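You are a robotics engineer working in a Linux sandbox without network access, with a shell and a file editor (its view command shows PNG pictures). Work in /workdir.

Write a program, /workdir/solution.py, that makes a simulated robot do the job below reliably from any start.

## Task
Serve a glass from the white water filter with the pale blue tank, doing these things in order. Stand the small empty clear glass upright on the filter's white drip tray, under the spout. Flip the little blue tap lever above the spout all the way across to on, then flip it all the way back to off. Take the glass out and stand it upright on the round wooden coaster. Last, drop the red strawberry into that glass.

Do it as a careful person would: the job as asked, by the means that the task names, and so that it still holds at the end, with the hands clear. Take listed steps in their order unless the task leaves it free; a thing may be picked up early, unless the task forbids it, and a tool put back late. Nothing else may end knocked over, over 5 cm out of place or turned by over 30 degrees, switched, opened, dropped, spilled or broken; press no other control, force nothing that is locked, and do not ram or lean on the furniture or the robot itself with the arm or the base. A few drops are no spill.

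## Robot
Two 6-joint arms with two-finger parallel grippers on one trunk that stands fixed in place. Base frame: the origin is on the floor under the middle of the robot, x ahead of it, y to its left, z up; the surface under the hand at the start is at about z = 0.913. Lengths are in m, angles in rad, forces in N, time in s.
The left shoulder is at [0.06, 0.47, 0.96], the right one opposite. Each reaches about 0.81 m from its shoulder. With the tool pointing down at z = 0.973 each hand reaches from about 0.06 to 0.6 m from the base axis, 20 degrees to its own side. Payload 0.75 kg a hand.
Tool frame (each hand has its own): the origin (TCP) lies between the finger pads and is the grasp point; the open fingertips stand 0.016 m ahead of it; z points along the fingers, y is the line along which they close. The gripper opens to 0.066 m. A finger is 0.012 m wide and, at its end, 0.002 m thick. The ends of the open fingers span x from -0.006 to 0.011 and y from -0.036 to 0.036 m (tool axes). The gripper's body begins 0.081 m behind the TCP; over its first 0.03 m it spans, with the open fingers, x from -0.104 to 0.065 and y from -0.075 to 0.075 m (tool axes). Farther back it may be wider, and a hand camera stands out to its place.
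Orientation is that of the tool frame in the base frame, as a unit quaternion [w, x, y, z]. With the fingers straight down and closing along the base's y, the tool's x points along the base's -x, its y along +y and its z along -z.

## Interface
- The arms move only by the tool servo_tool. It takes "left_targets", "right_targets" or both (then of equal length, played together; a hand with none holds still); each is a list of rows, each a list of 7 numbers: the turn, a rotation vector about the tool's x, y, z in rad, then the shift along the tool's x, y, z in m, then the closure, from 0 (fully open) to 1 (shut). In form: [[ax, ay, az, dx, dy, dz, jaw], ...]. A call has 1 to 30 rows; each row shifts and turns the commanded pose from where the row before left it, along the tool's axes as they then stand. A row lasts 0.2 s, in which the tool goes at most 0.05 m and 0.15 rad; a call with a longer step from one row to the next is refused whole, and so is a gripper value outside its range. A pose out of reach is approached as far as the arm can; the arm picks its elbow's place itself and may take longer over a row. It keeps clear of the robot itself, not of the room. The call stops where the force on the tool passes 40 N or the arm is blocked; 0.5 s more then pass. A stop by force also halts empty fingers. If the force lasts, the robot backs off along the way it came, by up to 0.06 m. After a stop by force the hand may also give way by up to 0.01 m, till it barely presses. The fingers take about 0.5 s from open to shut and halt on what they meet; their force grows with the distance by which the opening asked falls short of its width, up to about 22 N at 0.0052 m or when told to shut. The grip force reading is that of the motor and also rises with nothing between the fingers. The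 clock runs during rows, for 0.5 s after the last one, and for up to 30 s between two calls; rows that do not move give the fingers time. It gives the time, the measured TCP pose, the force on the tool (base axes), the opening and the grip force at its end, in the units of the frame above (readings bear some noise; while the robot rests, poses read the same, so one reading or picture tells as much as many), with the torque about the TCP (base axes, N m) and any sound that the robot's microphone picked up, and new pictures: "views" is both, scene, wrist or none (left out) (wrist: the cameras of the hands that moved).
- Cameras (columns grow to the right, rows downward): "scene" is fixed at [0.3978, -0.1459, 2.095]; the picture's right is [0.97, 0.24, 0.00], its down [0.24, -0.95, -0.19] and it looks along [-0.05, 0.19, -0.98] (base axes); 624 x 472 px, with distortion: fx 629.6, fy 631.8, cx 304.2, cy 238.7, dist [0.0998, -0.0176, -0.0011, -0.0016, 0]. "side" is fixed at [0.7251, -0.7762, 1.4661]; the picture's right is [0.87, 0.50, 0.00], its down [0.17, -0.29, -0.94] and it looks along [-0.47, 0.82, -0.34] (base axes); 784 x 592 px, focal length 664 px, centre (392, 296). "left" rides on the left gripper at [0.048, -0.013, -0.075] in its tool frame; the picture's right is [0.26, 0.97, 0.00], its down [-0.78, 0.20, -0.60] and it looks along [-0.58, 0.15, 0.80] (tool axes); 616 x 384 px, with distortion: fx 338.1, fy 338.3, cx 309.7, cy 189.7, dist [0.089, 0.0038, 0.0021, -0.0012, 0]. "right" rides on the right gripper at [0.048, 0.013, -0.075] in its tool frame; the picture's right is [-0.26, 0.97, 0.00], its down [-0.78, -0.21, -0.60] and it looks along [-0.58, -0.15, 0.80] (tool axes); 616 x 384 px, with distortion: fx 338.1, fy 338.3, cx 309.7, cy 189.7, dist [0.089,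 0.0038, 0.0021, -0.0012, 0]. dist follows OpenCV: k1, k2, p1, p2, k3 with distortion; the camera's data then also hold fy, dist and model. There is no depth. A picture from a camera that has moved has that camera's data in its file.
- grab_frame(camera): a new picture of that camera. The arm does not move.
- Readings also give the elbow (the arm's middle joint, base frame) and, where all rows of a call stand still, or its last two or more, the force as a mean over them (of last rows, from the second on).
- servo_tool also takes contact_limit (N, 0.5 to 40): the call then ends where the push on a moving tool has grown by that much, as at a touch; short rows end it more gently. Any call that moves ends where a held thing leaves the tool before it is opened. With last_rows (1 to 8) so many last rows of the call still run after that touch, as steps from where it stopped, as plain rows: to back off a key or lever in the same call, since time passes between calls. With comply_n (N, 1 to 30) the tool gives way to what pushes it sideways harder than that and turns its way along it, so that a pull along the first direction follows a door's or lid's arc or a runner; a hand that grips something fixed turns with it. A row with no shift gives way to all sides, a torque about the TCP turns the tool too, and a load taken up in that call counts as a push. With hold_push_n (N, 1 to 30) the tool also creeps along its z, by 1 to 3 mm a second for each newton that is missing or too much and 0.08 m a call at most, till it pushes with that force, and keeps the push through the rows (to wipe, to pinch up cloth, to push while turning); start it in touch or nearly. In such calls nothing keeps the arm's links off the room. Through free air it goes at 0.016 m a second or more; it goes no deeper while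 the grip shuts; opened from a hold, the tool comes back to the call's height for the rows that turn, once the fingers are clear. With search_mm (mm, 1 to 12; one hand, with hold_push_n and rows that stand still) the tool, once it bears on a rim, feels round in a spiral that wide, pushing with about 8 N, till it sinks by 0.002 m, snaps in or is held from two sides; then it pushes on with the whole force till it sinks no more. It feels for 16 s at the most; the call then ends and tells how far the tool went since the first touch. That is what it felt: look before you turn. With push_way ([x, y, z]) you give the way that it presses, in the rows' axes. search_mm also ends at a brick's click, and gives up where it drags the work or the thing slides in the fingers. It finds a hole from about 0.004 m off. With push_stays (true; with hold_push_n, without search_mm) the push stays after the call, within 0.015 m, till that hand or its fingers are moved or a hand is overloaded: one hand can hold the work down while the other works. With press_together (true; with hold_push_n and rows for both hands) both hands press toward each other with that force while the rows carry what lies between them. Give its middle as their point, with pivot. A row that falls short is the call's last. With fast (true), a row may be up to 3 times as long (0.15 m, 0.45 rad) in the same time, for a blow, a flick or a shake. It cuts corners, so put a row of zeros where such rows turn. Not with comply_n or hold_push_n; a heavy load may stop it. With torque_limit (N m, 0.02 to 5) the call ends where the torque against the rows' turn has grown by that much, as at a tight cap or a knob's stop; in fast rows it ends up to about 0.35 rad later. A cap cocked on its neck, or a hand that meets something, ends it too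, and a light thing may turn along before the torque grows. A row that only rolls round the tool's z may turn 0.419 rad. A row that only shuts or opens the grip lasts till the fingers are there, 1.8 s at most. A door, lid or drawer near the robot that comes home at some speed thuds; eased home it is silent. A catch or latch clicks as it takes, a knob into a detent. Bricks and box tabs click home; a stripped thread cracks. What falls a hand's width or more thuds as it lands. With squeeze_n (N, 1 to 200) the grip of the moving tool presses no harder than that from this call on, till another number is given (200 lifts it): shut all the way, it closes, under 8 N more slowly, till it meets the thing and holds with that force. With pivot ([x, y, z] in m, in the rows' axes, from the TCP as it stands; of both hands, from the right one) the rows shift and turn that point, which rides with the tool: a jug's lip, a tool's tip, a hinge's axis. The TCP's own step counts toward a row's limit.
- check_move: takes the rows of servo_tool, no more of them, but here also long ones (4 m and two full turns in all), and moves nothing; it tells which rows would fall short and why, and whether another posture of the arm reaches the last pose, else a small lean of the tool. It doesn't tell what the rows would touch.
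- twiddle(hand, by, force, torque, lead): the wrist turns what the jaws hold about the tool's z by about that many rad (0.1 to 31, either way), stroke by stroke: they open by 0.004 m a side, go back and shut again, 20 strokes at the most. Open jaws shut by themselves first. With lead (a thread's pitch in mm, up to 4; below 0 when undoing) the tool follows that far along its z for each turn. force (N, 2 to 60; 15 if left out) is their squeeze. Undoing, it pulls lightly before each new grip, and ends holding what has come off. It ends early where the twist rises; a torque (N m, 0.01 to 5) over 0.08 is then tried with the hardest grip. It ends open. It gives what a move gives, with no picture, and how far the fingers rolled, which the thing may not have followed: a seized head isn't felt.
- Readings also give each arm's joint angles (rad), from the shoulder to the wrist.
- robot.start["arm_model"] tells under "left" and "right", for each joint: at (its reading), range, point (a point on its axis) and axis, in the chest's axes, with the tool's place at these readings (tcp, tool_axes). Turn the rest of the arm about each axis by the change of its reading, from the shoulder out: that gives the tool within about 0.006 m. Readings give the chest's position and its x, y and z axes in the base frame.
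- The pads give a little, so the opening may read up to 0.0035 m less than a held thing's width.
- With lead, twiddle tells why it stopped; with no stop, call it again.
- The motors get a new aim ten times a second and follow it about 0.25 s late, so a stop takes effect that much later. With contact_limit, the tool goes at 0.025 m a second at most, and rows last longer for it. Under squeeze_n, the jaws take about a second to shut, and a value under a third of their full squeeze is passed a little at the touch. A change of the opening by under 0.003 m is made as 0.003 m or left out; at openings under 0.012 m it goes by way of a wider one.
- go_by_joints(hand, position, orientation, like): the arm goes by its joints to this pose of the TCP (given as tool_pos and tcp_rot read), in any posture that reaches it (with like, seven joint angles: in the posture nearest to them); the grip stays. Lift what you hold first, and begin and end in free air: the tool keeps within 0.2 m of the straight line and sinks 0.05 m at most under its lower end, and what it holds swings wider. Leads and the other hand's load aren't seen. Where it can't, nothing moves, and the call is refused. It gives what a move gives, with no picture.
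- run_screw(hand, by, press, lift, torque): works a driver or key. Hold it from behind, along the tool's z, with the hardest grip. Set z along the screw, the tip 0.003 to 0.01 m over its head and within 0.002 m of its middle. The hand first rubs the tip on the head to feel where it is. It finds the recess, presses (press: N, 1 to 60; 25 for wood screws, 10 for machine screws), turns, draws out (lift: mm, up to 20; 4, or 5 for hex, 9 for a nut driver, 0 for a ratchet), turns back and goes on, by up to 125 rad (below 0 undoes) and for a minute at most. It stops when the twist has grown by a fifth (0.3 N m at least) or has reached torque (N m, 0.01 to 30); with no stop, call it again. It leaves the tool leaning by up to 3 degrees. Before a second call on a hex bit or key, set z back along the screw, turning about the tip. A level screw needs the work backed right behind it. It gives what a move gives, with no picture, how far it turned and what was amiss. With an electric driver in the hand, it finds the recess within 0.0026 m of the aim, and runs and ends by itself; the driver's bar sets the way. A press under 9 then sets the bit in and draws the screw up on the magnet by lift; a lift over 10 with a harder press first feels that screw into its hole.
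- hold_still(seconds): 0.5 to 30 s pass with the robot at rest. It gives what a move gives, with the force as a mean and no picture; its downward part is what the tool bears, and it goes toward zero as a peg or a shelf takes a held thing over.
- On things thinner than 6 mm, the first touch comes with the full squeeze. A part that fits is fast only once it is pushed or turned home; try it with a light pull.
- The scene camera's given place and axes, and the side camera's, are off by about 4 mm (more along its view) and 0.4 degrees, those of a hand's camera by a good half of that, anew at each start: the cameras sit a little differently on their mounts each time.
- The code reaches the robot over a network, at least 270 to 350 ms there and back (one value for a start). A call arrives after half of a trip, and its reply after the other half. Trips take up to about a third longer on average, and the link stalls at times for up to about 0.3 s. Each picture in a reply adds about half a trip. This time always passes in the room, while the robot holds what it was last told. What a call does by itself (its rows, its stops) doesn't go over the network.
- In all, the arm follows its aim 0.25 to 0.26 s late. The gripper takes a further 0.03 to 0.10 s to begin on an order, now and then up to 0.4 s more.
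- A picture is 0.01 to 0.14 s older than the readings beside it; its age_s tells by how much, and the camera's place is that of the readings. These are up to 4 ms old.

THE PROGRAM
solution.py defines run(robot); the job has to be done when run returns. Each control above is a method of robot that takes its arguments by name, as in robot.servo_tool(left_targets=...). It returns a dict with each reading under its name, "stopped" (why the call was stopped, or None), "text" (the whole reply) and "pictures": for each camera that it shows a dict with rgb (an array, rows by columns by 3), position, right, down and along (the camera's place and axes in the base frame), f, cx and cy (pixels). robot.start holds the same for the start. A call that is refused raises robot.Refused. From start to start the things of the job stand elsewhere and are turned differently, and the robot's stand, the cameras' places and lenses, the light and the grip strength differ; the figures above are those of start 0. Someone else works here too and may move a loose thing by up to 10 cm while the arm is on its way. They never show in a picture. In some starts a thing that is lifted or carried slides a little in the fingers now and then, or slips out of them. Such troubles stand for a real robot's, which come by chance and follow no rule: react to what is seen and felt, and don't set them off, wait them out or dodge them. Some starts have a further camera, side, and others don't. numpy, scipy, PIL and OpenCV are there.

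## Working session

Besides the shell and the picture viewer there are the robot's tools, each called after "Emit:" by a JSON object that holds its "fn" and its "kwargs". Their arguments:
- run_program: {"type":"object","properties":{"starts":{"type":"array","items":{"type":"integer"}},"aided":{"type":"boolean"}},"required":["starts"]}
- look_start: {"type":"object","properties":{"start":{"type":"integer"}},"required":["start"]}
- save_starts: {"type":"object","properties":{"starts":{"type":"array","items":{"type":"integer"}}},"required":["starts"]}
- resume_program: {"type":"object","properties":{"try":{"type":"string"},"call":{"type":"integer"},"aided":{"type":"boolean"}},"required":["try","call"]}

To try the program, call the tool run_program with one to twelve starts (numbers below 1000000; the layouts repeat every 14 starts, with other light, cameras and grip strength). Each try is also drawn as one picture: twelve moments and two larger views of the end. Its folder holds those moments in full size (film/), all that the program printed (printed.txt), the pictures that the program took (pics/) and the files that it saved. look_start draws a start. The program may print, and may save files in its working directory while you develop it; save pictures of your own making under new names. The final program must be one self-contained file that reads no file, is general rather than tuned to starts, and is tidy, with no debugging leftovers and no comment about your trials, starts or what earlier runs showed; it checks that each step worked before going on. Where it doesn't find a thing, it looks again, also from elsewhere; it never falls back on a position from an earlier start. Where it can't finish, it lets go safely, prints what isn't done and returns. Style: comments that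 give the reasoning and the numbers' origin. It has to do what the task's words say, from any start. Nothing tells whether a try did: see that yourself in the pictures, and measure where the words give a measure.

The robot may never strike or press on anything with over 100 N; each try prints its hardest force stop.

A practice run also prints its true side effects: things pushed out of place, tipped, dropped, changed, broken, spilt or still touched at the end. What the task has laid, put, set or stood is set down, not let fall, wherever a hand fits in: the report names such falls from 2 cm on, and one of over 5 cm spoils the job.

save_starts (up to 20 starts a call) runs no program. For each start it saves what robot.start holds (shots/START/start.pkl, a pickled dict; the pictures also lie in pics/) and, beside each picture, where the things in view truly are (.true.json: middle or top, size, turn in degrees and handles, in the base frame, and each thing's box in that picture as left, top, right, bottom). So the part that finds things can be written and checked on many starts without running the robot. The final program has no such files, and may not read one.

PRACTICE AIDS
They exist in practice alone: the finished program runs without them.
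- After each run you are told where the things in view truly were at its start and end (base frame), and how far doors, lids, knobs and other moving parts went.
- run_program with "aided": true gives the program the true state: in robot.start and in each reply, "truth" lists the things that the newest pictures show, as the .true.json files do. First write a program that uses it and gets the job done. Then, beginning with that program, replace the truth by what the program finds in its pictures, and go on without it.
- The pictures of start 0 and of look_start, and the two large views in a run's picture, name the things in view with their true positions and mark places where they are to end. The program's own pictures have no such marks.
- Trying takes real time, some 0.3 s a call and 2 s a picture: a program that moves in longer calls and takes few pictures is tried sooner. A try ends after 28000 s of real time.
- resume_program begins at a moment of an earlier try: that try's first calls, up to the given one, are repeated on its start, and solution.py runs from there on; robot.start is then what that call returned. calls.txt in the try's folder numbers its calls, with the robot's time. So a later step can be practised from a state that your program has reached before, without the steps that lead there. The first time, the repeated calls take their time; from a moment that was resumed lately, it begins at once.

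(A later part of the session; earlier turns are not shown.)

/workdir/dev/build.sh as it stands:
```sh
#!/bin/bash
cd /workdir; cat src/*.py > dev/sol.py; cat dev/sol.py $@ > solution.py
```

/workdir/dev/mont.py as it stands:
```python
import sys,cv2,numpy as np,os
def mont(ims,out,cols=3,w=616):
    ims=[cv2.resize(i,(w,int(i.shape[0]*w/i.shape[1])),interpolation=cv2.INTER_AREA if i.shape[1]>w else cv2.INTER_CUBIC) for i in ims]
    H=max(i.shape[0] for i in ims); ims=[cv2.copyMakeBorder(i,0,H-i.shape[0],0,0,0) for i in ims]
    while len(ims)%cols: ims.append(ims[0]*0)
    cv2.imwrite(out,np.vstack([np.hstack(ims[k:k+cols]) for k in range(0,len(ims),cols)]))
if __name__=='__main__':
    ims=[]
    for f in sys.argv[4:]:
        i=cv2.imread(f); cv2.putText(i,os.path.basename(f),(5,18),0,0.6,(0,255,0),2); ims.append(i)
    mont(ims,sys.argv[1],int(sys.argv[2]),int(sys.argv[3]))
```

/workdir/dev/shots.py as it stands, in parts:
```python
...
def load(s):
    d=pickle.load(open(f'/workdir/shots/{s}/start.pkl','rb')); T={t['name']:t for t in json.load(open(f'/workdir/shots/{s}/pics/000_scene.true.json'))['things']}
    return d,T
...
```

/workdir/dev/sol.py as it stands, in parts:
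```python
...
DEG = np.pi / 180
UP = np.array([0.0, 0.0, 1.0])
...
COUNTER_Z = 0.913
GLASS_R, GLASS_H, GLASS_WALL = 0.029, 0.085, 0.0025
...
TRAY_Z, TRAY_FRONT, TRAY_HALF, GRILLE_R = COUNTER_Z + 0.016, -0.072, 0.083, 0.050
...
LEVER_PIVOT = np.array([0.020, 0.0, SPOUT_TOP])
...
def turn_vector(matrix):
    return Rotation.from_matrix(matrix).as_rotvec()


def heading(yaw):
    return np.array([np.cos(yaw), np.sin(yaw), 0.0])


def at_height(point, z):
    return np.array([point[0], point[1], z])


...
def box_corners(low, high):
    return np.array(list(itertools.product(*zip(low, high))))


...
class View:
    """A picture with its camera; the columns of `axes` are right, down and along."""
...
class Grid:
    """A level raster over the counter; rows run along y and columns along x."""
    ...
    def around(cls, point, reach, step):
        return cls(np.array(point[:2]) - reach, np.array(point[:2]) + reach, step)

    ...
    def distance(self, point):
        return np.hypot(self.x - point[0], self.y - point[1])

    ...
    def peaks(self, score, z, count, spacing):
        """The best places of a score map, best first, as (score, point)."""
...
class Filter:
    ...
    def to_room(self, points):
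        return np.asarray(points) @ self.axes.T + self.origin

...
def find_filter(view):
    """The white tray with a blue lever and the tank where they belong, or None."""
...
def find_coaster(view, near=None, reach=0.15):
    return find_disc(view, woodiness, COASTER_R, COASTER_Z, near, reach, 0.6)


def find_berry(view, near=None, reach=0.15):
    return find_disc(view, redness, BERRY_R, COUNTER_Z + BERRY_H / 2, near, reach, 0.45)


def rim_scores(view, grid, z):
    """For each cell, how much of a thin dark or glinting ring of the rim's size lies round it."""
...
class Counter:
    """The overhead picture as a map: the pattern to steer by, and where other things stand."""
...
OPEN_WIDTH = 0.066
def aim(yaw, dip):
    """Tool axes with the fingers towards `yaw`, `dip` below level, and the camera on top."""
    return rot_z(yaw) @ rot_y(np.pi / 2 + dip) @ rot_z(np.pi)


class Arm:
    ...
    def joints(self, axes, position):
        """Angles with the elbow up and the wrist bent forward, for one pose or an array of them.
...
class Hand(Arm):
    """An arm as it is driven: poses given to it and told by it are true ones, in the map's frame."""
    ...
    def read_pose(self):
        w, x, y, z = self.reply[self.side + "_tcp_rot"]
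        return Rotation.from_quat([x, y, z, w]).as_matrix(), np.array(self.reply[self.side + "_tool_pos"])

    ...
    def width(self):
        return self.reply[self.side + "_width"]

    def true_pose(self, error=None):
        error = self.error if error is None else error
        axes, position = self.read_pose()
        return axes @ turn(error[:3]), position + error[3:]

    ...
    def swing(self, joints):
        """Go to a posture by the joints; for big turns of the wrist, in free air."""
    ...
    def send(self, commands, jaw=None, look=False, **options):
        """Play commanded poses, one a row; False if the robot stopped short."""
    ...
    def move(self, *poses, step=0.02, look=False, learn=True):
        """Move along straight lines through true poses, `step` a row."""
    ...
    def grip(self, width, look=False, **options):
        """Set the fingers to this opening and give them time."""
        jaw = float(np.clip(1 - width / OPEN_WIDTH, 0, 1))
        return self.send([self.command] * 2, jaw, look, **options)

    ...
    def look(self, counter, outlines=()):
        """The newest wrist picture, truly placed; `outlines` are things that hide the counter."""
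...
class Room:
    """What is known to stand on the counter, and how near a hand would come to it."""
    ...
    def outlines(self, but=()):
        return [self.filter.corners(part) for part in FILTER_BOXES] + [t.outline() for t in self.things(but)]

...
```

View /workdir/pics/a.png

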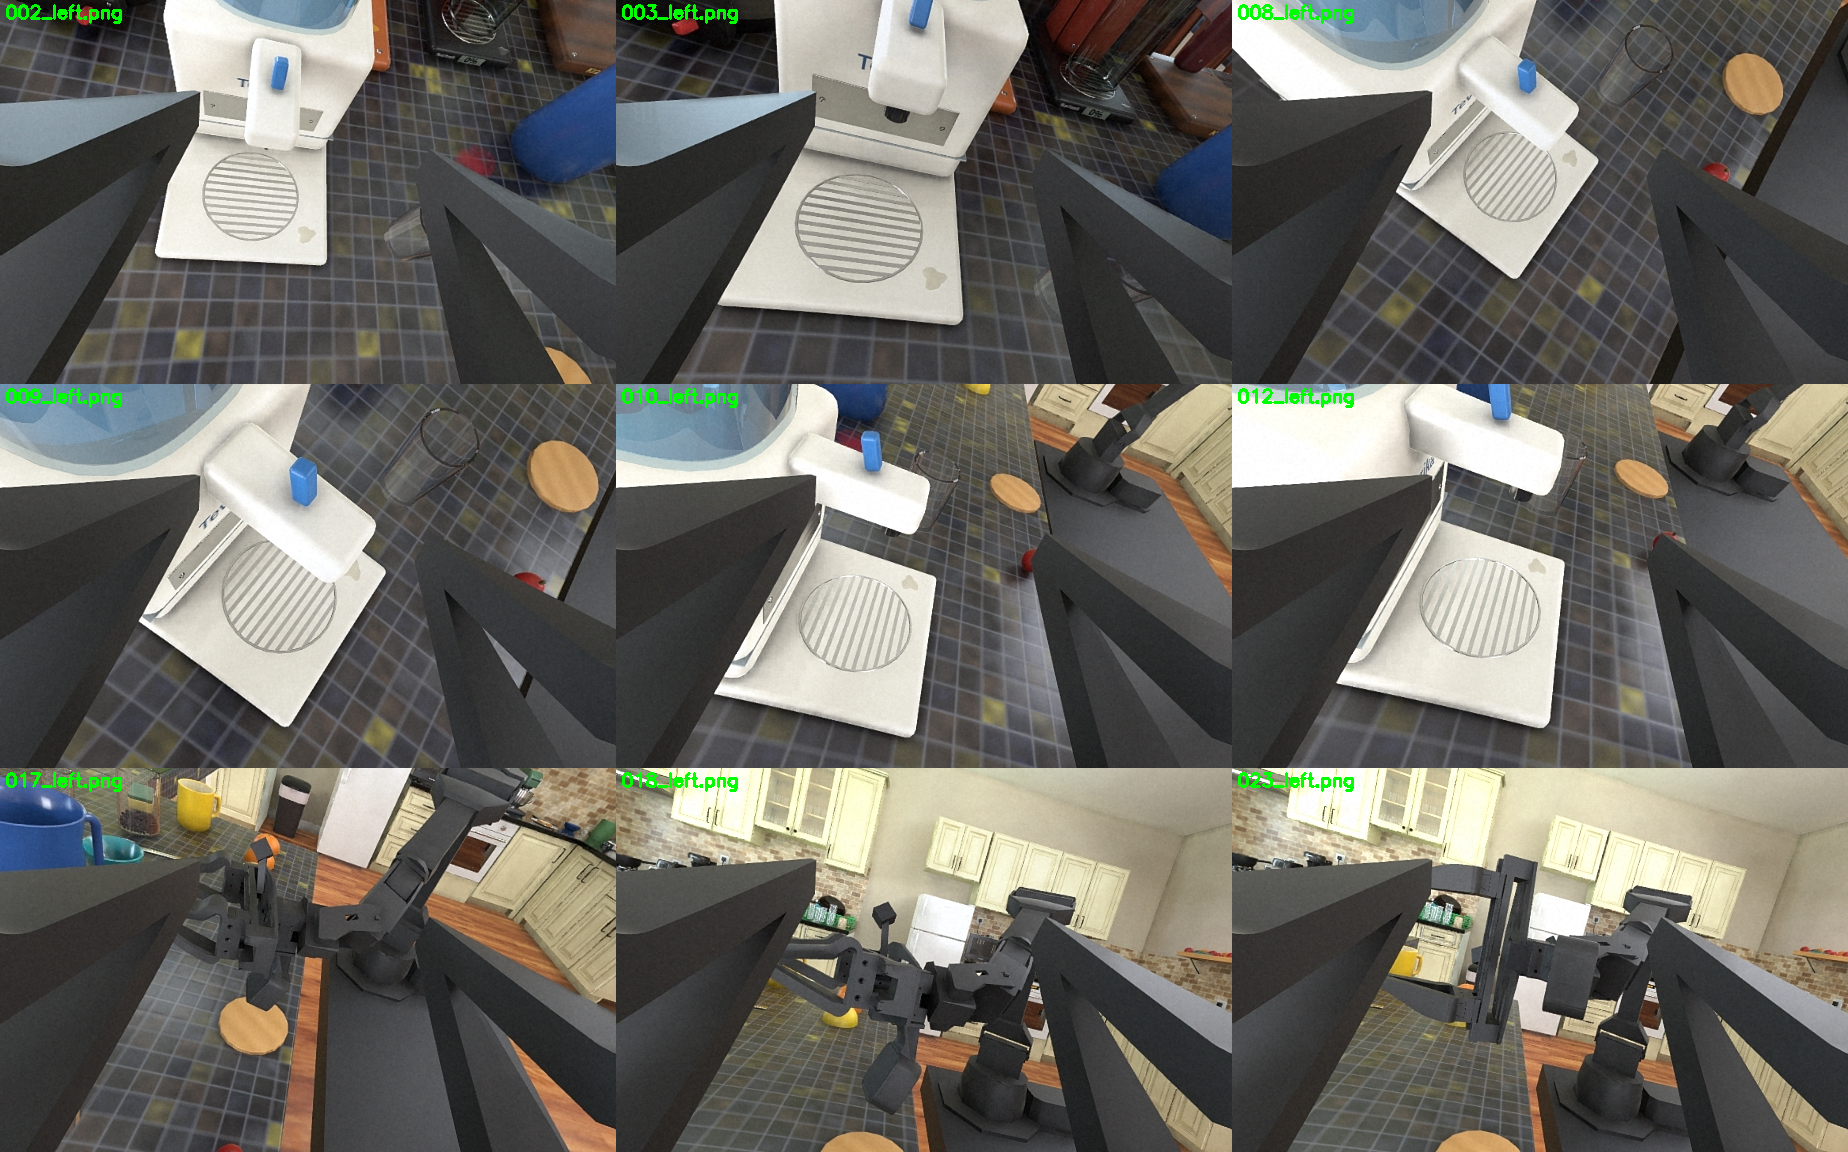

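```bash
cd /workdir && cat > dev/x1.py <<'E'

import pickle, time
np.set_printoptions(suppress=True, precision=4, linewidth=200)
LOG=[]
def tr(reply,name):
    for t in reply.get('truth',[]) or []:
        if t['name']==name: return t
def setup(robot):
    v=View(robot.start['pictures']['scene']); f=find_filter(v); room=Room(f)
    room.coaster.foot=at_height(find_coaster(v),COUNTER_Z); room.berry.foot=at_height(find_berry(v),COUNTER_Z)
    g0=np.array(tr(robot.start,'juice glass')['centre']); g=Grid.around(g0,.06,.0015); S=rim_scores(v,g,.998)
    room.glass.foot=at_height(g.peaks(S*(g.distance(g0)<.025),.998,1,.03)[0][1],COUNTER_Z)
    hands=[box_corners((0.0,y-.09,1.15),(.43,y+.09,1.4)) for y in (-.47,.47)]
    room.counter=Counter(v,hands+room.outlines())
    return room
def see(h,room,tag,goal=None):
    t=time.process_time(); rep=dict(h.reply); v=h.look(room.counter,room.outlines())
    A,p=h.true_pose()
    LOG.append(dict(tag=tag,side=h.side,rgb=v.rgb,position=v.position,axes=v.axes,lens=v.lens,dist=v.dist,free=v.free,pose=(A,p),width=h.width(),truth=rep.get('truth'),filter=(room.filter.origin,room.filter.yaw),glass=room.glass.foot))
    s='' if goal is None else f'miss {np.round((p-goal[1])*1e3,1)} {np.round(turn_vector(A@goal[0].T)/DEG,1)}'
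    print(tag,'t',rep['clock'],v.matched,getattr(h,'match_note',None),'err',np.round(h.error[:3]/DEG,1),np.round(h.error[3:]*1e3,1),s,'F',rep[h.side+'_force'],'w',h.width(),rep[h.side+'_gripper_force'],rep['stopped'],f'cpu {time.process_time()-t:.2f}')
    return v
def rim(v,room,reach=.02):
    z=room.glass.foot[2]+GLASS_H; g=Grid.around(room.glass.foot,reach+.04,.0007); S=rim_scores(v,g,z)
    s,p=g.peaks(S*(g.distance(room.glass.foot)<reach),z,1,.03)[0]
    print('   rim',round(s,2),np.round((p-room.glass.foot)[:2]*1e3,1))
    if s>.3: room.glass.foot=at_height(p,room.glass.foot[2])
def gp(foot,yaw,dip,back=0):
    A=aim(yaw,dip); return A,foot+UP*.065-heading(yaw)*.004-A[:,2]*back
def run(robot):
    try: go(robot)
    finally: pickle.dump(LOG,open('log.pkl','wb'))
def go(robot):
    room=setup(robot); h=Hand(robot,'left'); f=room.filter
    print(f.origin,f.yaw,room.glass.foot,room.coaster.foot,room.berry.foot)
    dip=30*DEG; yaw=-25*DEG
    A,p=gp(room.glass.foot,yaw,dip,.09); goal=(A,p+UP*.06)
    h.swing(h.joints(*goal)); v=see(h,room,'hover',goal); rim(v,room)
    for back in (.07,.045,.027,.012,0,0):
        goal=gp(room.glass.foot,yaw,dip,back); h.move(goal,step=.012,look=True); v=see(h,room,f'app{back}',goal); rim(v,room,.01)
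    h.grip(0,look=True,squeeze_n=200); v=see(h,room,'shut'); rim(v,room,.01)
    foot=at_height(room.glass.foot,.941); goal=gp(foot,yaw,dip); h.move(goal,step=.01,look=True); v=see(h,room,'lift',goal)
    tray=f.to_room(np.array([0,0,TRAY_Z])); yaw=-15*DEG
    for k,foot in enumerate([f.to_room(np.array([-.05,-.1,.941])),f.to_room(np.array([-.02,-.04,.941])),at_height(tray,.941),at_height(tray,.941)]):
        goal=gp(foot,yaw,dip); h.move(goal,step=.015,look=True); room.glass.foot=foot; v=see(h,room,f'carry{k}',goal)
    for dz in (.005,0,-.004):
        goal=gp(tray+UP*dz,yaw,dip); h.move(goal,step=.004,look=True,learn=False); room.glass.foot=tray; v=see(h,room,f'down{dz}',goal)
    h.grip(OPEN_WIDTH,look=True); v=see(h,room,'open'); rim(v,room,.015)
    for back in (.03,.07):
        goal=gp(room.glass.foot,yaw,dip,back); h.move(goal,step=.012,look=True); v=see(h,room,f'back{back}',goal); rim(v,room,.01)
    goal=(goal[0],at_height(goal[1],1.15)); h.move(goal)
    A=aim(-65*DEG,40*DEG); lev=f.to_room(LEVER_PIVOT+(.005,0,.019))
    for back in (.07,.035):
        goal=(A,lev-A[:,2]*back); h.move(goal,look=True); v=see(h,room,f'lever{back}',goal)
    robot.grab_frame(camera='scene'); robot.grab_frame(camera='side')
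E
dev/build.sh dev/x1.py
```

```text
(no output)
```

Emit:
{"fn": "run_program", "kwargs": {"starts": [0], "aided": true}}

```text
start 0: the program ran to its end; ended at 54 s after 25 calls; force stops 0; side effects: juice glass tipped; picture: runs/007_start0/film.png
truly, at the start (base frame, m): juice glass middle [0.467, 0.016, 0.956], turned -62.0 degrees; water filter stand top [0.5, 0.2, 0.929], turned -90.0 degrees; water filter tap middle [0.524, 0.2, 1.094], turned to -0.0 degrees (shut 0.0, open 38.0); coaster middle [0.311, -0.142, 0.916], turned -33.0 degrees; strawberry middle [0.302, 0.034, 0.93], turned -139.0 degrees; lemon half middle [0.4, -0.55, 0.931], turned -90.0 degrees; orange half middle [0.4, -0.65, 0.931], turned -90.0 degrees; batter jug middle [0.59, 0.494, 0.973], turned -120.0 degrees; orange half middle [0.4, -0.75, 0.931], turned -90.0 degrees; grounds cup middle [0.62, -0.4, 0.938], turned -90.0 degrees; teaspoon middle [0.608, -0.52, 0.918], turned -82.0 degrees; filter tank middle [0.633, 0.2, 1.158], turned -90.0 degrees; water pitcher middle [0.614, -0.237, 0.998], turned -110.0 degrees; mug middle [0.579, -0.743, 0.961], turned -130.0 degrees; coffee bean jar middle [0.67, -0.61, 0.973], turned -90.0 degrees
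truly, at the end (base frame, m): juice glass middle [0.604, -0.046, 0.939], turned -63.0 degrees; water filter stand top [0.5, 0.2, 0.929], turned -90.0 degrees; water filter tap middle [0.524, 0.2, 1.094], turned to -0.0 degrees (shut 0.0, open 38.0); coaster middle [0.311, -0.142, 0.916], turned -33.0 degrees; strawberry middle [0.302, 0.034, 0.93], turned -139.0 degrees; filter tank middle [0.633, 0.2, 1.158], turned -90.0 degrees; water filter middle [0.57, 0.2, 0.998], turned -90.0 degrees; lemon half middle [0.4, -0.55, 0.931], turned -90.0 degrees; orange half middle [0.4, -0.65, 0.931], turned -90.0 degrees; waffle iron switch middle [0.684, 0.389, 0.935], turned to 0.0 degrees (shut 0.0, open 38.0); batter jug middle [0.59, 0.494, 0.973], turned -120.0 degrees; orange half middle [0.4, -0.75, 0.931], turned -90.0 degrees; grounds cup middle [0.62, -0.4, 0.938], turned -90.0 degrees; teaspoon middle [0.608, -0.52, 0.918], turned -82.0 degrees; waffle iron lid middle [0.818, 0.41, 0.995], turned to -0.0 degrees (shut 0.0, open 100.0); citrus press middle [0.84, 0.11, 1.039], turned -90.0 degrees
truly, parts that move: water filter tap turns from 0 (shut) to 38 (open) degrees: -0 at the start, -0 to -0 on the way, -0 at the end; waffle iron switch turns from 0 (shut) to 38 (open) degrees: 0 at the start, 0 to 0 on the way, 0 at the end; waffle iron lid turns from 0 (shut) to 100 (open) degrees: -0 at the start, -0 to -0 on the way, -0 at the end
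.2 -2.6] [-2.   6.5  2.6] miss [-0.1 -4.7 22.7] [-2.9 -1.3 -0.2] F [-5.1, -2.0, 20.8] w 0.066 0.1 None cpu 0.22
   rim 0.29 [1.1 3.2]
shut t 21.9 True (False, 115, 126) err [ 0.9  0.4 -2.6] [-2.4  6.2  2.3]  F [-5.8, -1.9, 20.2] w 0.0068 21.7 None cpu 0.20
   rim 0.14 [ 3.2 -3.1]
lift t 23.8 True (False, 126, 139) err [ 1.   0.1 -2.7] [-2.2  6.5  1.1] miss [ 1.3  3.3 -2.2] [ 0.6  0.1 -0.1] F [-1.1, 2.1, -0.9] w 0.0026 22.1 None cpu 0.22
carry0 t 26.2 True (False, 136, 145) err [ 1.2  0.7 -2.5] [-3.1  5.9  3.1] miss [ 0.8  2.7 -0.1] [ 0.2 -0.   0.6] F [9.9, -14.2, -0.4] w 0.0023 22.4 None cpu 0.22
carry1 t 29.0 True (False, 161, 162) err [ 1.2  0.7 -2.5] [-3.   6.1  2.1] miss [-1.1  3.8 -4.7] [0.5 0.5 0.1] F [-3.3, 2.9, -0.9] w 0.0 17.0 stopped in row 5 (left hand): the held thing left the tool; the commanded pose is now the measured one cpu 0.23
carry2 t 30.8 True (False, 83, 84) err [ 1.1  0.5 -2.4] [-3.1  6.1  1.8] miss [0.3 1.5 8.6] [ 0.2 -0.8 -0.2] F [11.6, -11.0, -3.1] w 0.0 17.2 None cpu 0.17
carry3 t 32.2 True (False, 98, 98) err [ 1.1  0.5 -2.7] [-3.1  6.7  1.2] miss [ 0.6  2.1 -1.8] [-0.9  0.1  0.6] F [2.0, -2.1, 4.2] w 0.0 17.1 None cpu 0.18
down0.005 t 33.9 True (False, 175, 177) err [ 1.2  0.7 -2.6] [-3.2  6.1  1.3] miss [-0.6 -1.  -1.1] [ 0.1 -0.1 -0.4] F [2.4, -1.0, 5.0] w 0.0 16.9 None cpu 0.25
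down0 t 35.5 True (False, 122, 127) err [ 1.1  0.7 -2.4] [-3.   6.3  1.7] miss [ 0.2 -0.6 -0.9] [ 0.2  0.1 -0.1] F [2.8, -0.5, 4.7] w 0.0 17.3 None cpu 0.20
down-0.004 t 37.0 True (False, 174, 178) err [ 1.1  0.8 -2.5] [-2.8  6.7  2.1] miss [ 0.2 -0.1 -0.7] [ 0.2  0.1 -0.1] F [2.4, -1.5, 4.8] w 0.0 17.4 None cpu 0.26
open t 40.1 True (False, 160, 167) err [ 1.1  0.7 -2.5] [-2.8  6.1  2.2]  F [1.7, -0.8, 1.9] w 0.0655 0.0 None cpu 0.23
   rim 0.25 [-13.7   1.7]
back0.03 t 42.0 True (False, 155, 168) err [ 1.   0.3 -2.2] [-1.7  6.5  3.6] miss [1.  0.5 4.3] [ 0.2 -0.4 -0.3] F [12.4, -9.1, -3.4] w 0.0655 0.1 None cpu 0.25
   rim 0.24 [-9.4  1.8]
back0.07 t 44.1 True (False, 160, 182) err [ 1.1  0.4 -2.3] [-2.3  6.6  2.6] miss [0.1 0.7 2.4] [-0.3 -0.3  0.4] F [12.6, -9.2, -0.8] w 0.0655 0.1 None cpu 0.23
   rim 0.2 [-5.2 -0.3]
lever0.07 t 48.5 True (True, 135, 144) err [ 0.5 -1.3 -2.4] [-5.4  5.6 -2.8] miss [-51.2 -23.2  -3.1] [-4.3 -4.  35.6] F [-11.7, 5.9, -7.4] w 0.0655 0.0 None cpu 0.52
lever0.035 t 52.6 True (False, 103, 119) err [ 0.5 -1.4 -2.3] [-5.1  5.5 -2.9] miss [-30.3 -10.1   2.9] [-4.9 -5.  36.8] F [2.3, -2.4, -1.8] w 0.0655 0.0 None cpu 0.24
```

```bash
cd /workdir && cut -c1-220 runs/007_start0/printed.txt | head -20; python3 dev/mont.py pics/a.png 3 616 $(ls runs/007_start0/pics/*left.png | sed -n 2,10p)
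```

```text
[0.4935 0.2056 0.    ] 0.004592954567999661 [0.4565 0.019  0.913 ] [ 0.304 -0.138  0.913] [0.294 0.04  0.913]
hover t 3.0 True (True, 139, 149) err [ 1.1  0.2 -2.6] [-2.1  6.9  2. ] miss [-0.9  8.1 -0.1] [-1.7  1.   2.8] F [0.7, -3.0, 6.8] w 0.066 0.0 None cpu 0.48
   rim 0.74 [3.  2.3]
app0.07 t 6.3 True (False, 140, 152) err [ 1.   0.6 -2.6] [-2.5  6.1  2.3] miss [-0.8 -0.3 -3.2] [-0.1  0.1  0.2] F [-1.0, -1.8, 4.7] w 0.066 0.1 None cpu 0.22
   rim 0.29 [-7.3  1.1]
app0.045 t 8.2 True (False, 168, 172) err [ 1.2  0.5 -2.6] [-2.7  6.2  1.9] miss [-0.2 -0.4  2.2] [-0.1 -0.  -0.1] F [-8.5, 12.3, 1.6] w 0.066 0.1 None cpu 0.23
   rim 0.28 [ 1.1 -0.3]
app0.027 t 10.0 True (False, 168, 182) err [ 1.   0.4 -2.6] [-2.4  6.5  2.1] miss [-0.5 -2.5  9. ] [-1.2 -0.2 -0.1] F [-10.8, 12.4, 5.9] w 0.0658 0.1 None cpu 0.23
   rim 0.26 [-6.6  3.2]
app0.012 t 11.6 True (False, 122, 136) err [ 1.   0.3 -2.6] [-2.4  6.5  2.4] miss [-1.1 -3.9 16.4] [-2.3 -0.6  0. ] F [-12.2, 12.5, 10.7] w 0.0658 0.1 None cpu 0.19
   rim 0.27 [ 6.  -4.5]
app0 t 13.7 True (False, 135, 151) err [ 0.9  0.2 -2.6] [-2.1  6.3  2.6] miss [-1.3 -4.4 22.2] [-3.  -0.4  0.1] F [-15.2, 14.8, 16.3] w 0.066 0.0 None cpu 0.22
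   rim 0.27 [1.1 3.2]
app0 t 15.4 True (False, 132, 145) err [ 0.7  0.2 -2.6] [-2.   6.5  2.6] miss [-0.1 -4.7 22.7] [-2.9 -1.3 -0.2] F [-5.1, -2.0, 20.8] w 0.066 0.1 None cpu 0.22
   rim 0.29 [1.1 3.2]
shut t 21.9 True (False, 115, 126) err [ 0.9  0.4 -2.6] [-2.4  6.2  2.3]  F [-5.8, -1.9, 20.2] w 0.0068 21.7 None cpu 0.20
   rim 0.14 [ 3.2 -3.1]
lift t 23.8 True (False, 126, 139) err [ 1.   0.1 -2.7] [-2.2  6.5  1.1] miss [ 1.3  3.3 -2.2] [ 0.6  0.1 -0.1] F [-1.1, 2.1, -0.9] w 0.0026 22.1 None cpu 0.22
carry0 t 26.2 True (False, 136, 145) err [ 1.2  0.7 -2.5] [-3.1  5.9  3.1] miss [ 0.8  2.7 -0.1] [ 0.2 -0.   0.6] F [9.9, -14.2, -0.4] w 0.0023 22.4 None cpu 0.22
carry1 t 29.0 True (False, 161, 162) err [ 1.2  0.7 -2.5] [-3.   6.1  2.1] miss [-1.1  3.8 -4.7] [0.5 0.5 0.1] F [-3.3, 2.9, -0.9] w 0.0 17.0 stopped in row 5 (left hand): the held thing left the tool; the commanded pose
```

View /workdir/pics/a.png

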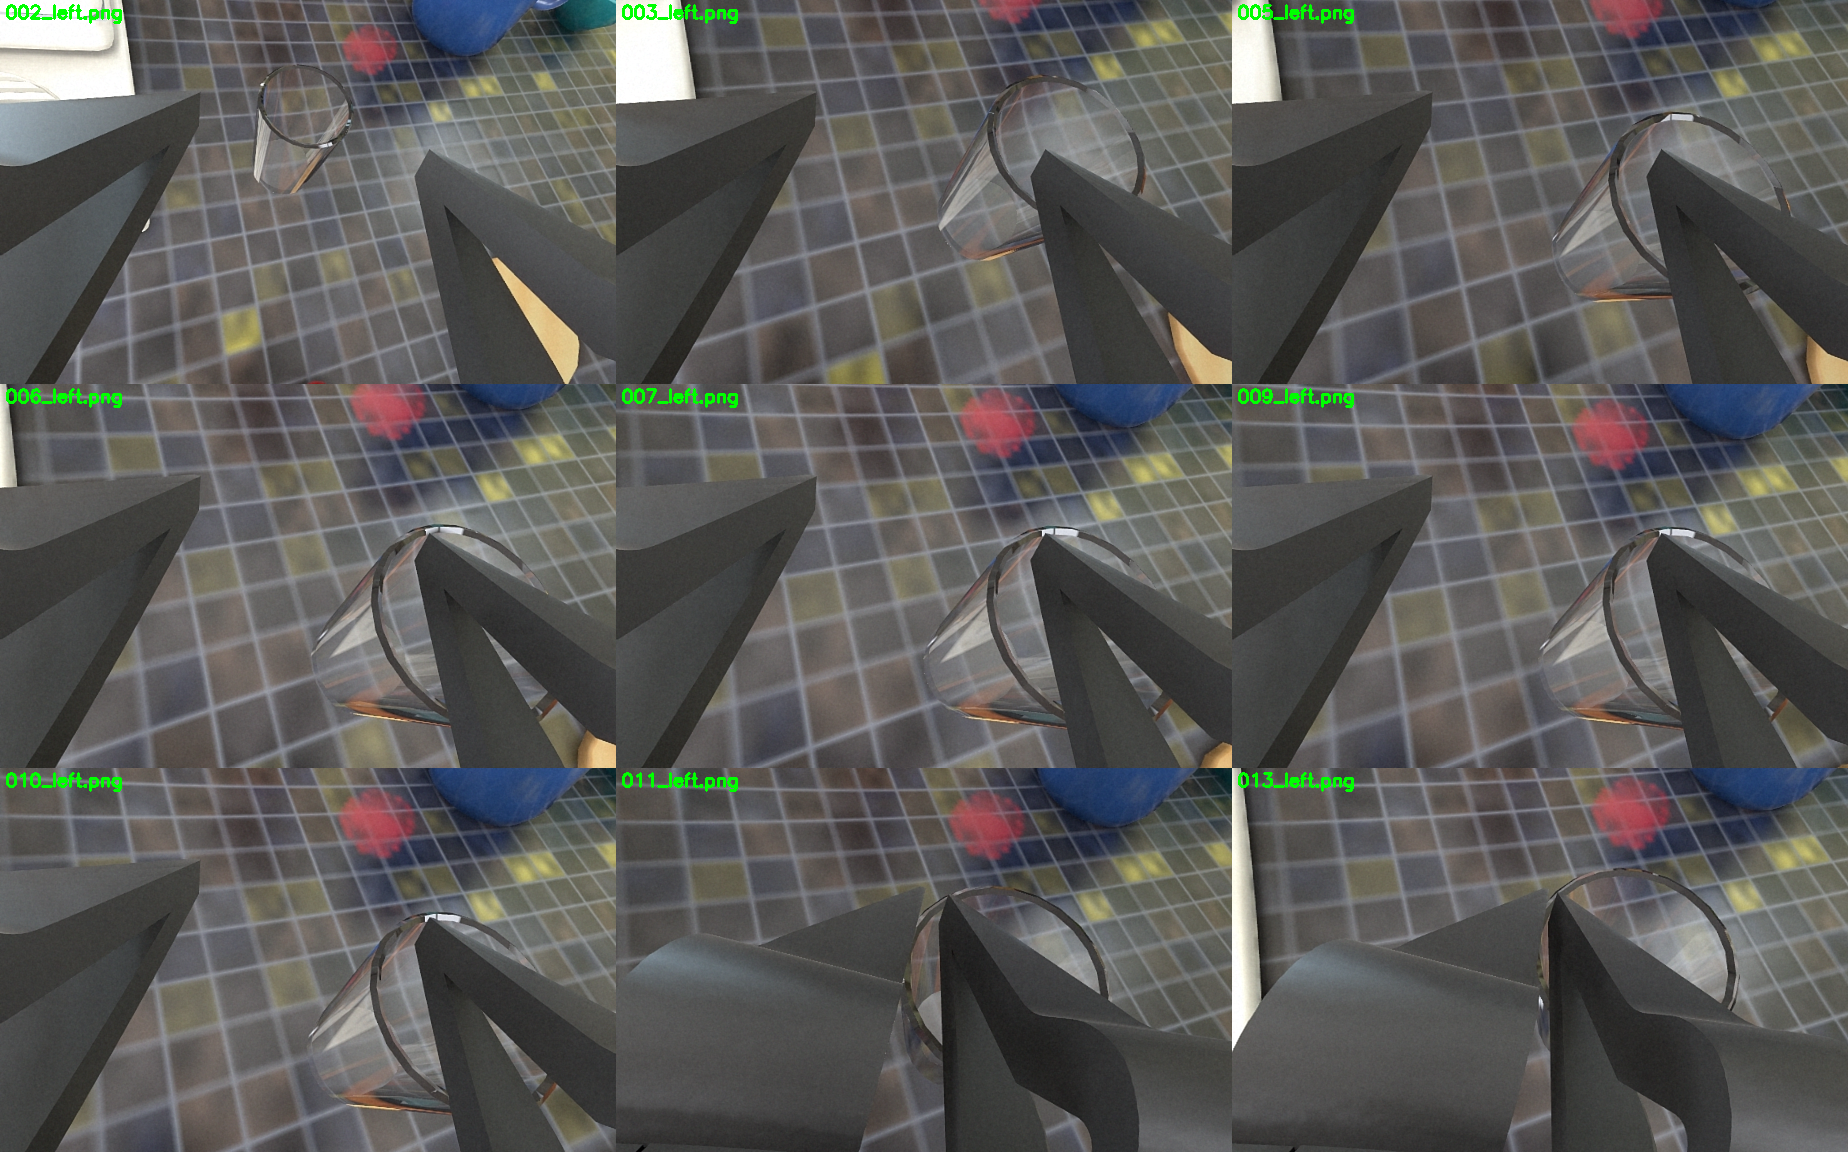

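```bash
cd /workdir && cat runs/007_start0/calls.txt | cut -c1-150 | head -8; python3 - <<'E'
import pickle
L=pickle.load(open('runs/007_start0/log.pkl','rb'))
for l in L[:12]:
    t={x['name']:x for x in l['truth'] or []}
    print(l['tag'],l['pose'][1].round(4),t.get('juice glass',{}).get('centre'))
print(L[1]['truth'][0])
E
grep -n "lever" runs/007_start0/printed.txt | cut -c1-250
```

```text
1 3.0 s go_by_joints
2 3.4 s grab_frame
3 6.3 s servo_tool
4 8.2 s servo_tool
5 10.0 s servo_tool
6 11.6 s servo_tool
7 13.7 s servo_tool
8 15.4 s servo_tool
hover [0.3813 0.0617 1.0829] [0.467, 0.016, 0.956]
app0.07 [0.4001 0.0483 1.0098] [0.415, -0.013, 0.956]
app0.045 [0.4204 0.0391 1.0027] [0.415, -0.014, 0.956]
app0.027 [0.4342 0.0304 1.0005] [0.418, -0.016, 0.956]
app0.012 [0.4454 0.0235 1.0004] [0.429, -0.022, 0.956]
app0 [0.4546 0.0186 1.0002] [0.438, -0.027, 0.956]
app0 [0.4558 0.0183 1.0007] [0.439, -0.028, 0.956]
shut [0.4538 0.0161 1.0031] [0.448, -0.016, 0.959]
lift [0.4572 0.0263 1.0038] [0.456, -0.011, 0.959]
carry0 [0.441  0.1091 1.0059] [0.448, 0.076, 0.956]
carry1 [0.4687 0.1704 1.0013] [0.546, 0.061, 0.94]
carry2 [0.4899 0.2082 1.0146] [0.604, -0.047, 0.939]
{'name': 'juice glass', 'centre': [0.415, -0.013, 0.956], 'size': [0.058, 0.058, 0.085], 'yaw': -65.0, 'tilt': 0, 'foot_top_z': [0.913, 0.998]}
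32:lever0.07 t 48.5 True (True, 135, 144) err [ 0.5 -1.3 -2.4] [-5.4  5.6 -2.8] miss [-51.2 -23.2  -3.1] [-4.3 -4.  35.6] F [-11.7, 5.9, -7.4] w 0.0655 0.0 None cpu 0.52
33:lever0.035 t 52.6 True (False, 103, 119) err [ 0.5 -1.4 -2.3] [-5.1  5.5 -2.9] miss [-30.3 -10.1   2.9] [-4.9 -5.  36.8] F [2.3, -2.4, -1.8] w 0.0655 0.0 None cpu 0.24
```

```bash
cd /workdir && python3 - <<'E'
s=open('dev/x1.py').read()
head=s[:s.index('def rim(')]
open('dev/x0.py','w').write(head+'''def rim(v,room,reach=.12):
    z=room.glass.foot[2]+GLASS_H; g=Grid.around(room.glass.foot,reach+.04,.001); S=rim_scores(v,g,z)
    (s,p),(s2,_)=g.peaks(S*(g.distance(room.glass.foot)<reach),z,2,.01)
    d=(p-room.glass.foot)[:2]
    print('   rim',round(s,2),round(s2,2),np.round(d*1e3,1))
    if s>.33: room.glass.foot=at_height(p,room.glass.foot[2]); return np.linalg.norm(d)
    return 0
def gp(foot,yaw,dip,back=0):
    A=aim(yaw,dip); return A,foot+UP*.065-heading(yaw)*.004-A[:,2]*back
def run(robot):
    try: go(robot)
    finally: pickle.dump(LOG,open('log.pkl','wb'))
def grip(h,w,**k):
    return h.send([h.command],float(np.clip(1-w/OPEN_WIDTH,0,1)),True,**k)
def take(h,room,yaw,dip):
    backs=[.11,.085,.06,.04,.025,.012,0]; i=0
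    while i<len(backs):
        goal=gp(room.glass.foot,yaw,dip,backs[i]); h.move(goal,step=.012,look=True); v=see(h,room,f'app{backs[i]}',goal)
        i+=1
        if rim(v,room)>.01:
            A,p=h.true_pose(); h.move((A,p+UP*.03-A[:,2]*.02)); i=0
    grip(h,0); v=see(h,room,'shut'); rim(v,room,.01)
''')
open('dev/x1.py','w').write('''def go(robot):
    room=setup(robot); h=Hand(robot,'left'); f=room.filter
    dip=30*DEG; yaw=-25*DEG
    A,p=gp(room.glass.foot,yaw,dip,.09); goal=(A,p+UP*.06)
    h.swing(h.joints(*goal)); v=see(h,room,'hover',goal); rim(v,room)
    take(h,room,yaw,dip)
    foot=at_height(room.glass.foot,.941); goal=gp(foot,yaw,dip); h.move(goal,step=.01,look=True); room.glass.foot=foot; v=see(h,room,'lift',goal); rim(v,room,.015)
    tray=f.to_room(np.array([0,0,TRAY_Z])); yaw=-15*DEG
    for k,foot in enumerate([f.to_room(np.array([-.05,-.1,.941])),f.to_room(np.array([-.02,-.04,.941])),at_height(tray,.941)]):
        goal=gp(foot,yaw,dip); h.move(goal,step=.015,look=True); room.glass.foot=foot; v=see(h,room,f'carry{k}',goal); rim(v,room,.015)
    for dz in (.005,0,-.004,-.008):
        goal=gp(tray+UP*dz,yaw,dip); h.move(goal,step=.004,look=True,learn=False); room.glass.foot=tray; v=see(h,room,f'down{dz}',goal)
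    A,p=h.true_pose(); h.command=h.read_pose()
    grip(h,OPEN_WIDTH); v=see(h,room,'open'); rim(v,room,.015)
    for back in (.03,.07):
        goal=gp(room.glass.foot,yaw,dip,back); h.move(goal,step=.012,look=True); v=see(h,room,f'back{back}',goal); rim(v,room,.01)
    goal=(goal[0],at_height(goal[1]-heading(yaw)*.04,1.17)); h.move(goal)
    A=aim(-65*DEG,40*DEG); lev=f.to_room(LEVER_PIVOT+(.005,0,.019))
    goal=(A,lev-A[:,2]*.13); h.swing(h.joints(*goal)); v=see(h,room,'leverfar',goal)
    for back in (.07,.035):
        goal=(A,lev-A[:,2]*back); h.move(goal,look=True); v=see(h,room,f'lever{back}',goal)
    robot.grab_frame(camera='scene'); robot.grab_frame(camera='side')
''')
E
dev/build.sh dev/x0.py dev/x1.py
```

```text
(no output)
```

Emit:
{"fn": "run_program", "kwargs": {"starts": [0], "aided": true}}

```text
start 0: the program ran to its end; ended at 55 s after 28 calls; force stops 0; side effects: none; picture: runs/008_start0/film.png
truly, at the start (base frame, m): juice glass middle [0.467, 0.016, 0.956], turned -62.0 degrees; water filter stand top [0.5, 0.2, 0.929], turned -90.0 degrees; water filter tap middle [0.524, 0.2, 1.094], turned to -0.0 degrees (shut 0.0, open 38.0); coaster middle [0.311, -0.142, 0.916], turned -33.0 degrees; strawberry middle [0.302, 0.034, 0.93], turned -139.0 degrees; lemon half middle [0.4, -0.55, 0.931], turned -90.0 degrees; orange half middle [0.4, -0.65, 0.931], turned -90.0 degrees; batter jug middle [0.59, 0.494, 0.973], turned -120.0 degrees; orange half middle [0.4, -0.75, 0.931], turned -90.0 degrees; grounds cup middle [0.62, -0.4, 0.938], turned -90.0 degrees; teaspoon middle [0.608, -0.52, 0.918], turned -82.0 degrees; filter tank middle [0.633, 0.2, 1.158], turned -90.0 degrees; water pitcher middle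 [0.614, -0.237, 0.998], turned -110.0 degrees; mug middle [0.579, -0.743, 0.961], turned -130.0 degrees; coffee bean jar middle [0.67, -0.61, 0.973], turned -90.0 degrees
truly, at the end (base frame, m): juice glass middle [0.504, 0.199, 0.972], turned -52.0 degrees; water filter stand top [0.5, 0.2, 0.929], turned -90.0 degrees; water filter tap middle [0.524, 0.2, 1.094], turned to -0.0 degrees (shut 0.0, open 38.0); coaster middle [0.311, -0.142, 0.916], turned -33.0 degrees; strawberry middle [0.302, 0.034, 0.93], turned -139.0 degrees; filter tank middle [0.633, 0.2, 1.158], turned -90.0 degrees; water filter middle [0.57, 0.2, 0.998], turned -90.0 degrees; lemon half middle [0.4, -0.55, 0.931], turned -90.0 degrees; waffle iron switch middle [0.684, 0.389, 0.935], turned to 0.0 degrees (shut 0.0, open 38.0); orange half middle [0.4, -0.65, 0.931], turned -90.0 degrees; batter jug middle [0.59, 0.494, 0.973], turned -120.0 degrees; orange half middle [0.4, -0.75, 0.931], turned -90.0 degrees; waffle iron lid middle [0.818, 0.41, 0.995], turned to -0.0 degrees (shut 0.0, open 100.0); grounds cup middle [0.62, -0.4, 0.938], turned -90.0 degrees; citrus press middle [0.84, 0.11, 1.039], turned -90.0 degrees; teaspoon middle [0.608, -0.52, 0.918], turned -82.0 degrees
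truly, parts that move: water filter tap turns from 0 (shut) to 38 (open) degrees: -0 at the start, -0 to -0 on the way, -0 at the end; waffle iron switch turns from 0 (shut) to 38 (open) degrees: 0 at the start, 0 to 0 on the way, 0 at the end; waffle iron lid turns from 0 (shut) to 100 (open) degrees: -0 at the start, -0 to -0 on the way, -0 at the end
.4 -2.7] [-1.9  7.1  1.5]  F [-9.5, 13.1, 0.9] w 0.0533 22.3 None cpu 0.24
   rim 0.5 0.2 [1. 1.]
lift t 21.0 True (False, 177, 204) err [ 0.7 -0.2 -2.8] [-0.9  7.4  1.1] miss [ 0.9  2.2 -7.8] [0.8 1.  0. ] F [1.0, 1.4, -10.6] w 0.0533 22.1 None cpu 0.26
   rim 0.31 0.24 [0. 3.]
carry0 t 23.4 True (False, 183, 193) err [ 1.1  0.6 -2.5] [-2.3  5.9  3.8] miss [-3.1 -0.4 -0.9] [ 0.1 -0.6  0.4] F [10.3, -14.7, -4.2] w 0.0533 21.6 None cpu 0.23
   rim 0.55 0.31 [-4.  0.]
carry1 t 25.7 True (False, 178, 178) err [ 1.4  0.9 -2.5] [-3.8  5.6  1.9] miss [-2.2  0.2 -0.9] [ 0.4 -0.6  0.2] F [10.8, -14.1, -2.7] w 0.0533 21.6 None cpu 0.23
   rim 0.71 0.24 [-4.  0.]
carry2 t 27.8 True (False, 73, 73) err [ 1.4  0.6 -2.8] [-4.4  6.1  0.3] miss [-0.7  0.5 -1.5] [-0.2  0.2  0.1] F [11.4, -11.6, -3.0] w 0.0533 22.3 None cpu 0.12
   rim 0.47 0.22 [-2.  0.]
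down0.005 t 29.4 True (False, 101, 101) err [ 1.4  0.8 -2.8] [-4.   5.5  0.2] miss [1.  0.1 1.2] [-0.4 -0.2  0.2] F [1.8, -2.3, 3.0] w 0.0533 21.9 None cpu 0.16
down0 t 31.0 True (False, 159, 163) err [ 1.3  0.8 -2.5] [-3.4  6.   0.9] miss [ 0.5 -0.7  1.6] [-0.1  0.  -0.4] F [-0.9, -0.9, 2.1] w 0.0533 22.5 None cpu 0.23
down-0.004 t 32.7 True (False, 185, 185) err [ 1.2  0.9 -2.6] [-3.4  6.3  1.6] miss [0.8 0.1 3.4] [-0.6 -0.1 -0.1] F [2.8, -1.5, 4.8] w 0.0533 22.1 None cpu 0.24
down-0.008 t 34.4 True (False, 189, 189) err [ 1.2  0.8 -2.6] [-3.1  6.3  2. ] miss [ 1.7 -0.5  7.2] [-0.4 -0.8 -0.5] F [1.7, -0.7, 7.6] w 0.0533 21.9 None cpu 0.23
open t 37.3 True (False, 193, 193) err [ 1.2  0.9 -2.5] [-3.6  5.9  2.3]  F [0.2, -0.1, 1.4] w 0.066 0.2 None cpu 0.23
   rim 0.75 0.24 [ 0. -1.]
back0.03 t 39.2 True (False, 185, 185) err [ 1.2  0.6 -2.4] [-3.1  6.6  1.9] miss [ 0.6 -0.3  1.8] [ 0.5 -0.1  0.1] F [13.4, -9.0, -2.2] w 0.066 0.1 None cpu 0.25
   rim 0.77 0.22 [1. 0.]
back0.07 t 41.3 True (False, 187, 187) err [ 1.1  0.5 -2.4] [-3.   6.9  1.4] miss [0.4 0.5 1.3] [ 0.2 -0.   0.6] F [12.3, -9.4, -0.9] w 0.066 0.1 None cpu 0.26
   rim 0.79 0.18 [0. 0.]
leverfar t 48.6 True (True, 143, 149) err [-0.9 -1.5 -3.1] [-7.8  5.4 -3.3] miss [ -8.4   5.3 -10.7] [0.8 4.2 1.4] F [-14.7, 0.6, -11.3] w 0.066 0.0 None cpu 0.54
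lever0.07 t 51.4 True (False, 155, 158) err [-1.  -1.6 -2.9] [-8.3  4.2 -3.5] miss [1.8 2.2 0.4] [ 0.5 -0.8  0.1] F [2.4, 0.3, 6.1] w 0.066 0.0 None cpu 0.23
lever0.035 t 53.1 True (False, 166, 167) err [-1.1 -1.5 -2.8] [-8.4  3.8 -3.3] miss [0.3 2.  0.1] [-0.2 -0.4  0. ] F [2.9, -0.2, 6.0] w 0.066 0.0 None cpu 0.26
```

```bash
cd /workdir && cut -c1-200 runs/008_start0/printed.txt | head -24; python3 dev/mont.py pics/a.png 4 470 $(ls runs/008_start0/pics/*left.png | sed -n '6p;8p;9p;10p;11p;12p;13p;14p;18p;19p;20p;21p;22p;23p;24p;25p')
```

```text
hover t 3.1 True (True, 140, 150) err [ 1.1  0.2 -2.5] [-2.1  6.7  1.7] miss [-0.8  7.7 -0.7] [-1.5  1.4  3. ] F [0.2, -1.9, 6.1] w 0.066 0.0 None cpu 0.52
   rim 0.72 0.24 [3. 2.]
app0.11 t 6.0 True (False, 157, 159) err [ 1.1  0.7 -2.7] [-2.1  6.3  2.4] miss [-0.7 -1.  -0.7] [-0.4 -0.   0.3] F [1.1, -4.0, 6.5] w 0.066 0.1 None cpu 0.21
   rim 0.64 0.27 [0. 0.]
app0.085 t 8.0 True (False, 166, 168) err [ 1.   0.5 -2.6] [-2.7  6.1  1.9] miss [ 0.  -0.5  0.4] [-0.2  0.1 -0.2] F [-7.5, 12.3, 0.0] w 0.066 0.1 None cpu 0.22
   rim 0.65 0.27 [0. 0.]
app0.06 t 9.9 True (False, 159, 162) err [ 1.2  0.5 -2.6] [-2.6  6.1  1.9] miss [ 0.3 -0.8  0.8] [ 0.   0.  -0.1] F [-9.1, 12.6, 0.5] w 0.066 0.1 None cpu 0.22
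   rim 0.66 0.29 [0. 0.]
app0.04 t 11.7 True (False, 166, 170) err [ 1.1  0.5 -2.6] [-2.6  6.1  1.7] miss [ 0.8 -0.5 -0.3] [ 0.   0.1 -0.1] F [-8.3, 13.2, 0.4] w 0.066 0.0 None cpu 0.21
   rim 0.63 0.29 [0. 0.]
app0.025 t 13.5 True (False, 198, 210) err [ 1.1  0.6 -2.6] [-2.6  6.2  1.8] miss [-0.5 -1.   1.1] [ 0.1 -0.3 -0.1] F [-8.4, 13.4, 1.0] w 0.066 0.1 None cpu 0.25
   rim 0.65 0.29 [0. 0.]
app0.012 t 15.2 True (False, 221, 230) err [ 0.9  0.5 -2.5] [-2.6  6.4  1.7] miss [-0.9  0.6 -1.9] [ 0.1  0.1 -0. ] F [-9.4, 13.6, 1.3] w 0.066 0.1 None cpu 0.23
   rim 0.5 0.27 [0. 1.]
app0 t 16.8 True (False, 190, 206) err [ 0.7  0.3 -2.6] [-2.1  6.8  1.7] miss [ 0.9  0.9 -0.4] [ 0.   0.2 -0.2] F [-9.8, 14.0, -0.3] w 0.066 0.0 None cpu 0.24
   rim 0.58 0.26 [1. 0.]
shut t 19.1 True (False, 197, 210) err [ 0.7  0.4 -2.7] [-1.9  7.1  1.5]  F [-9.5, 13.1, 0.9] w 0.0533 22.3 None cpu 0.24
   rim 0.5 0.2 [1. 1.]
lift t 21.0 True (False, 177, 204) err [ 0.7 -0.2 -2.8] [-0.9  7.4  1.1] miss [ 0.9  2.2 -7.8] [0.8 1.  0. ] F [1.0, 1.4, -10.6] w 0.0533 22.1 None cpu 0.26
   rim 0.31 0.24 [0. 3.]
carry0 t 23.4 True (False, 183, 193) err [ 1.1  0.6 -2.5] [-2.3  5.9  3.8] miss [-3.1 -0.4 -0.9] [ 0.1 -0.6  0.4] F [10.3, -14.7, -4.2] w 0.0533 21.6 None cpu 0.23
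   rim 0.55 0.31 [-4.  0.]
carry1 t 25.7 True (False, 178, 178) err [ 1.4  0.9 -2.5] [-3.8  5.6  1.9] miss [-2.2  0.2 -0.9] [ 0.4 -0.6  0.2] F [10.8, -14.1, -2.7] w 0.0533 21.6 None cpu 0.23
   rim 0.71 0.24 [-4.  0.]
```

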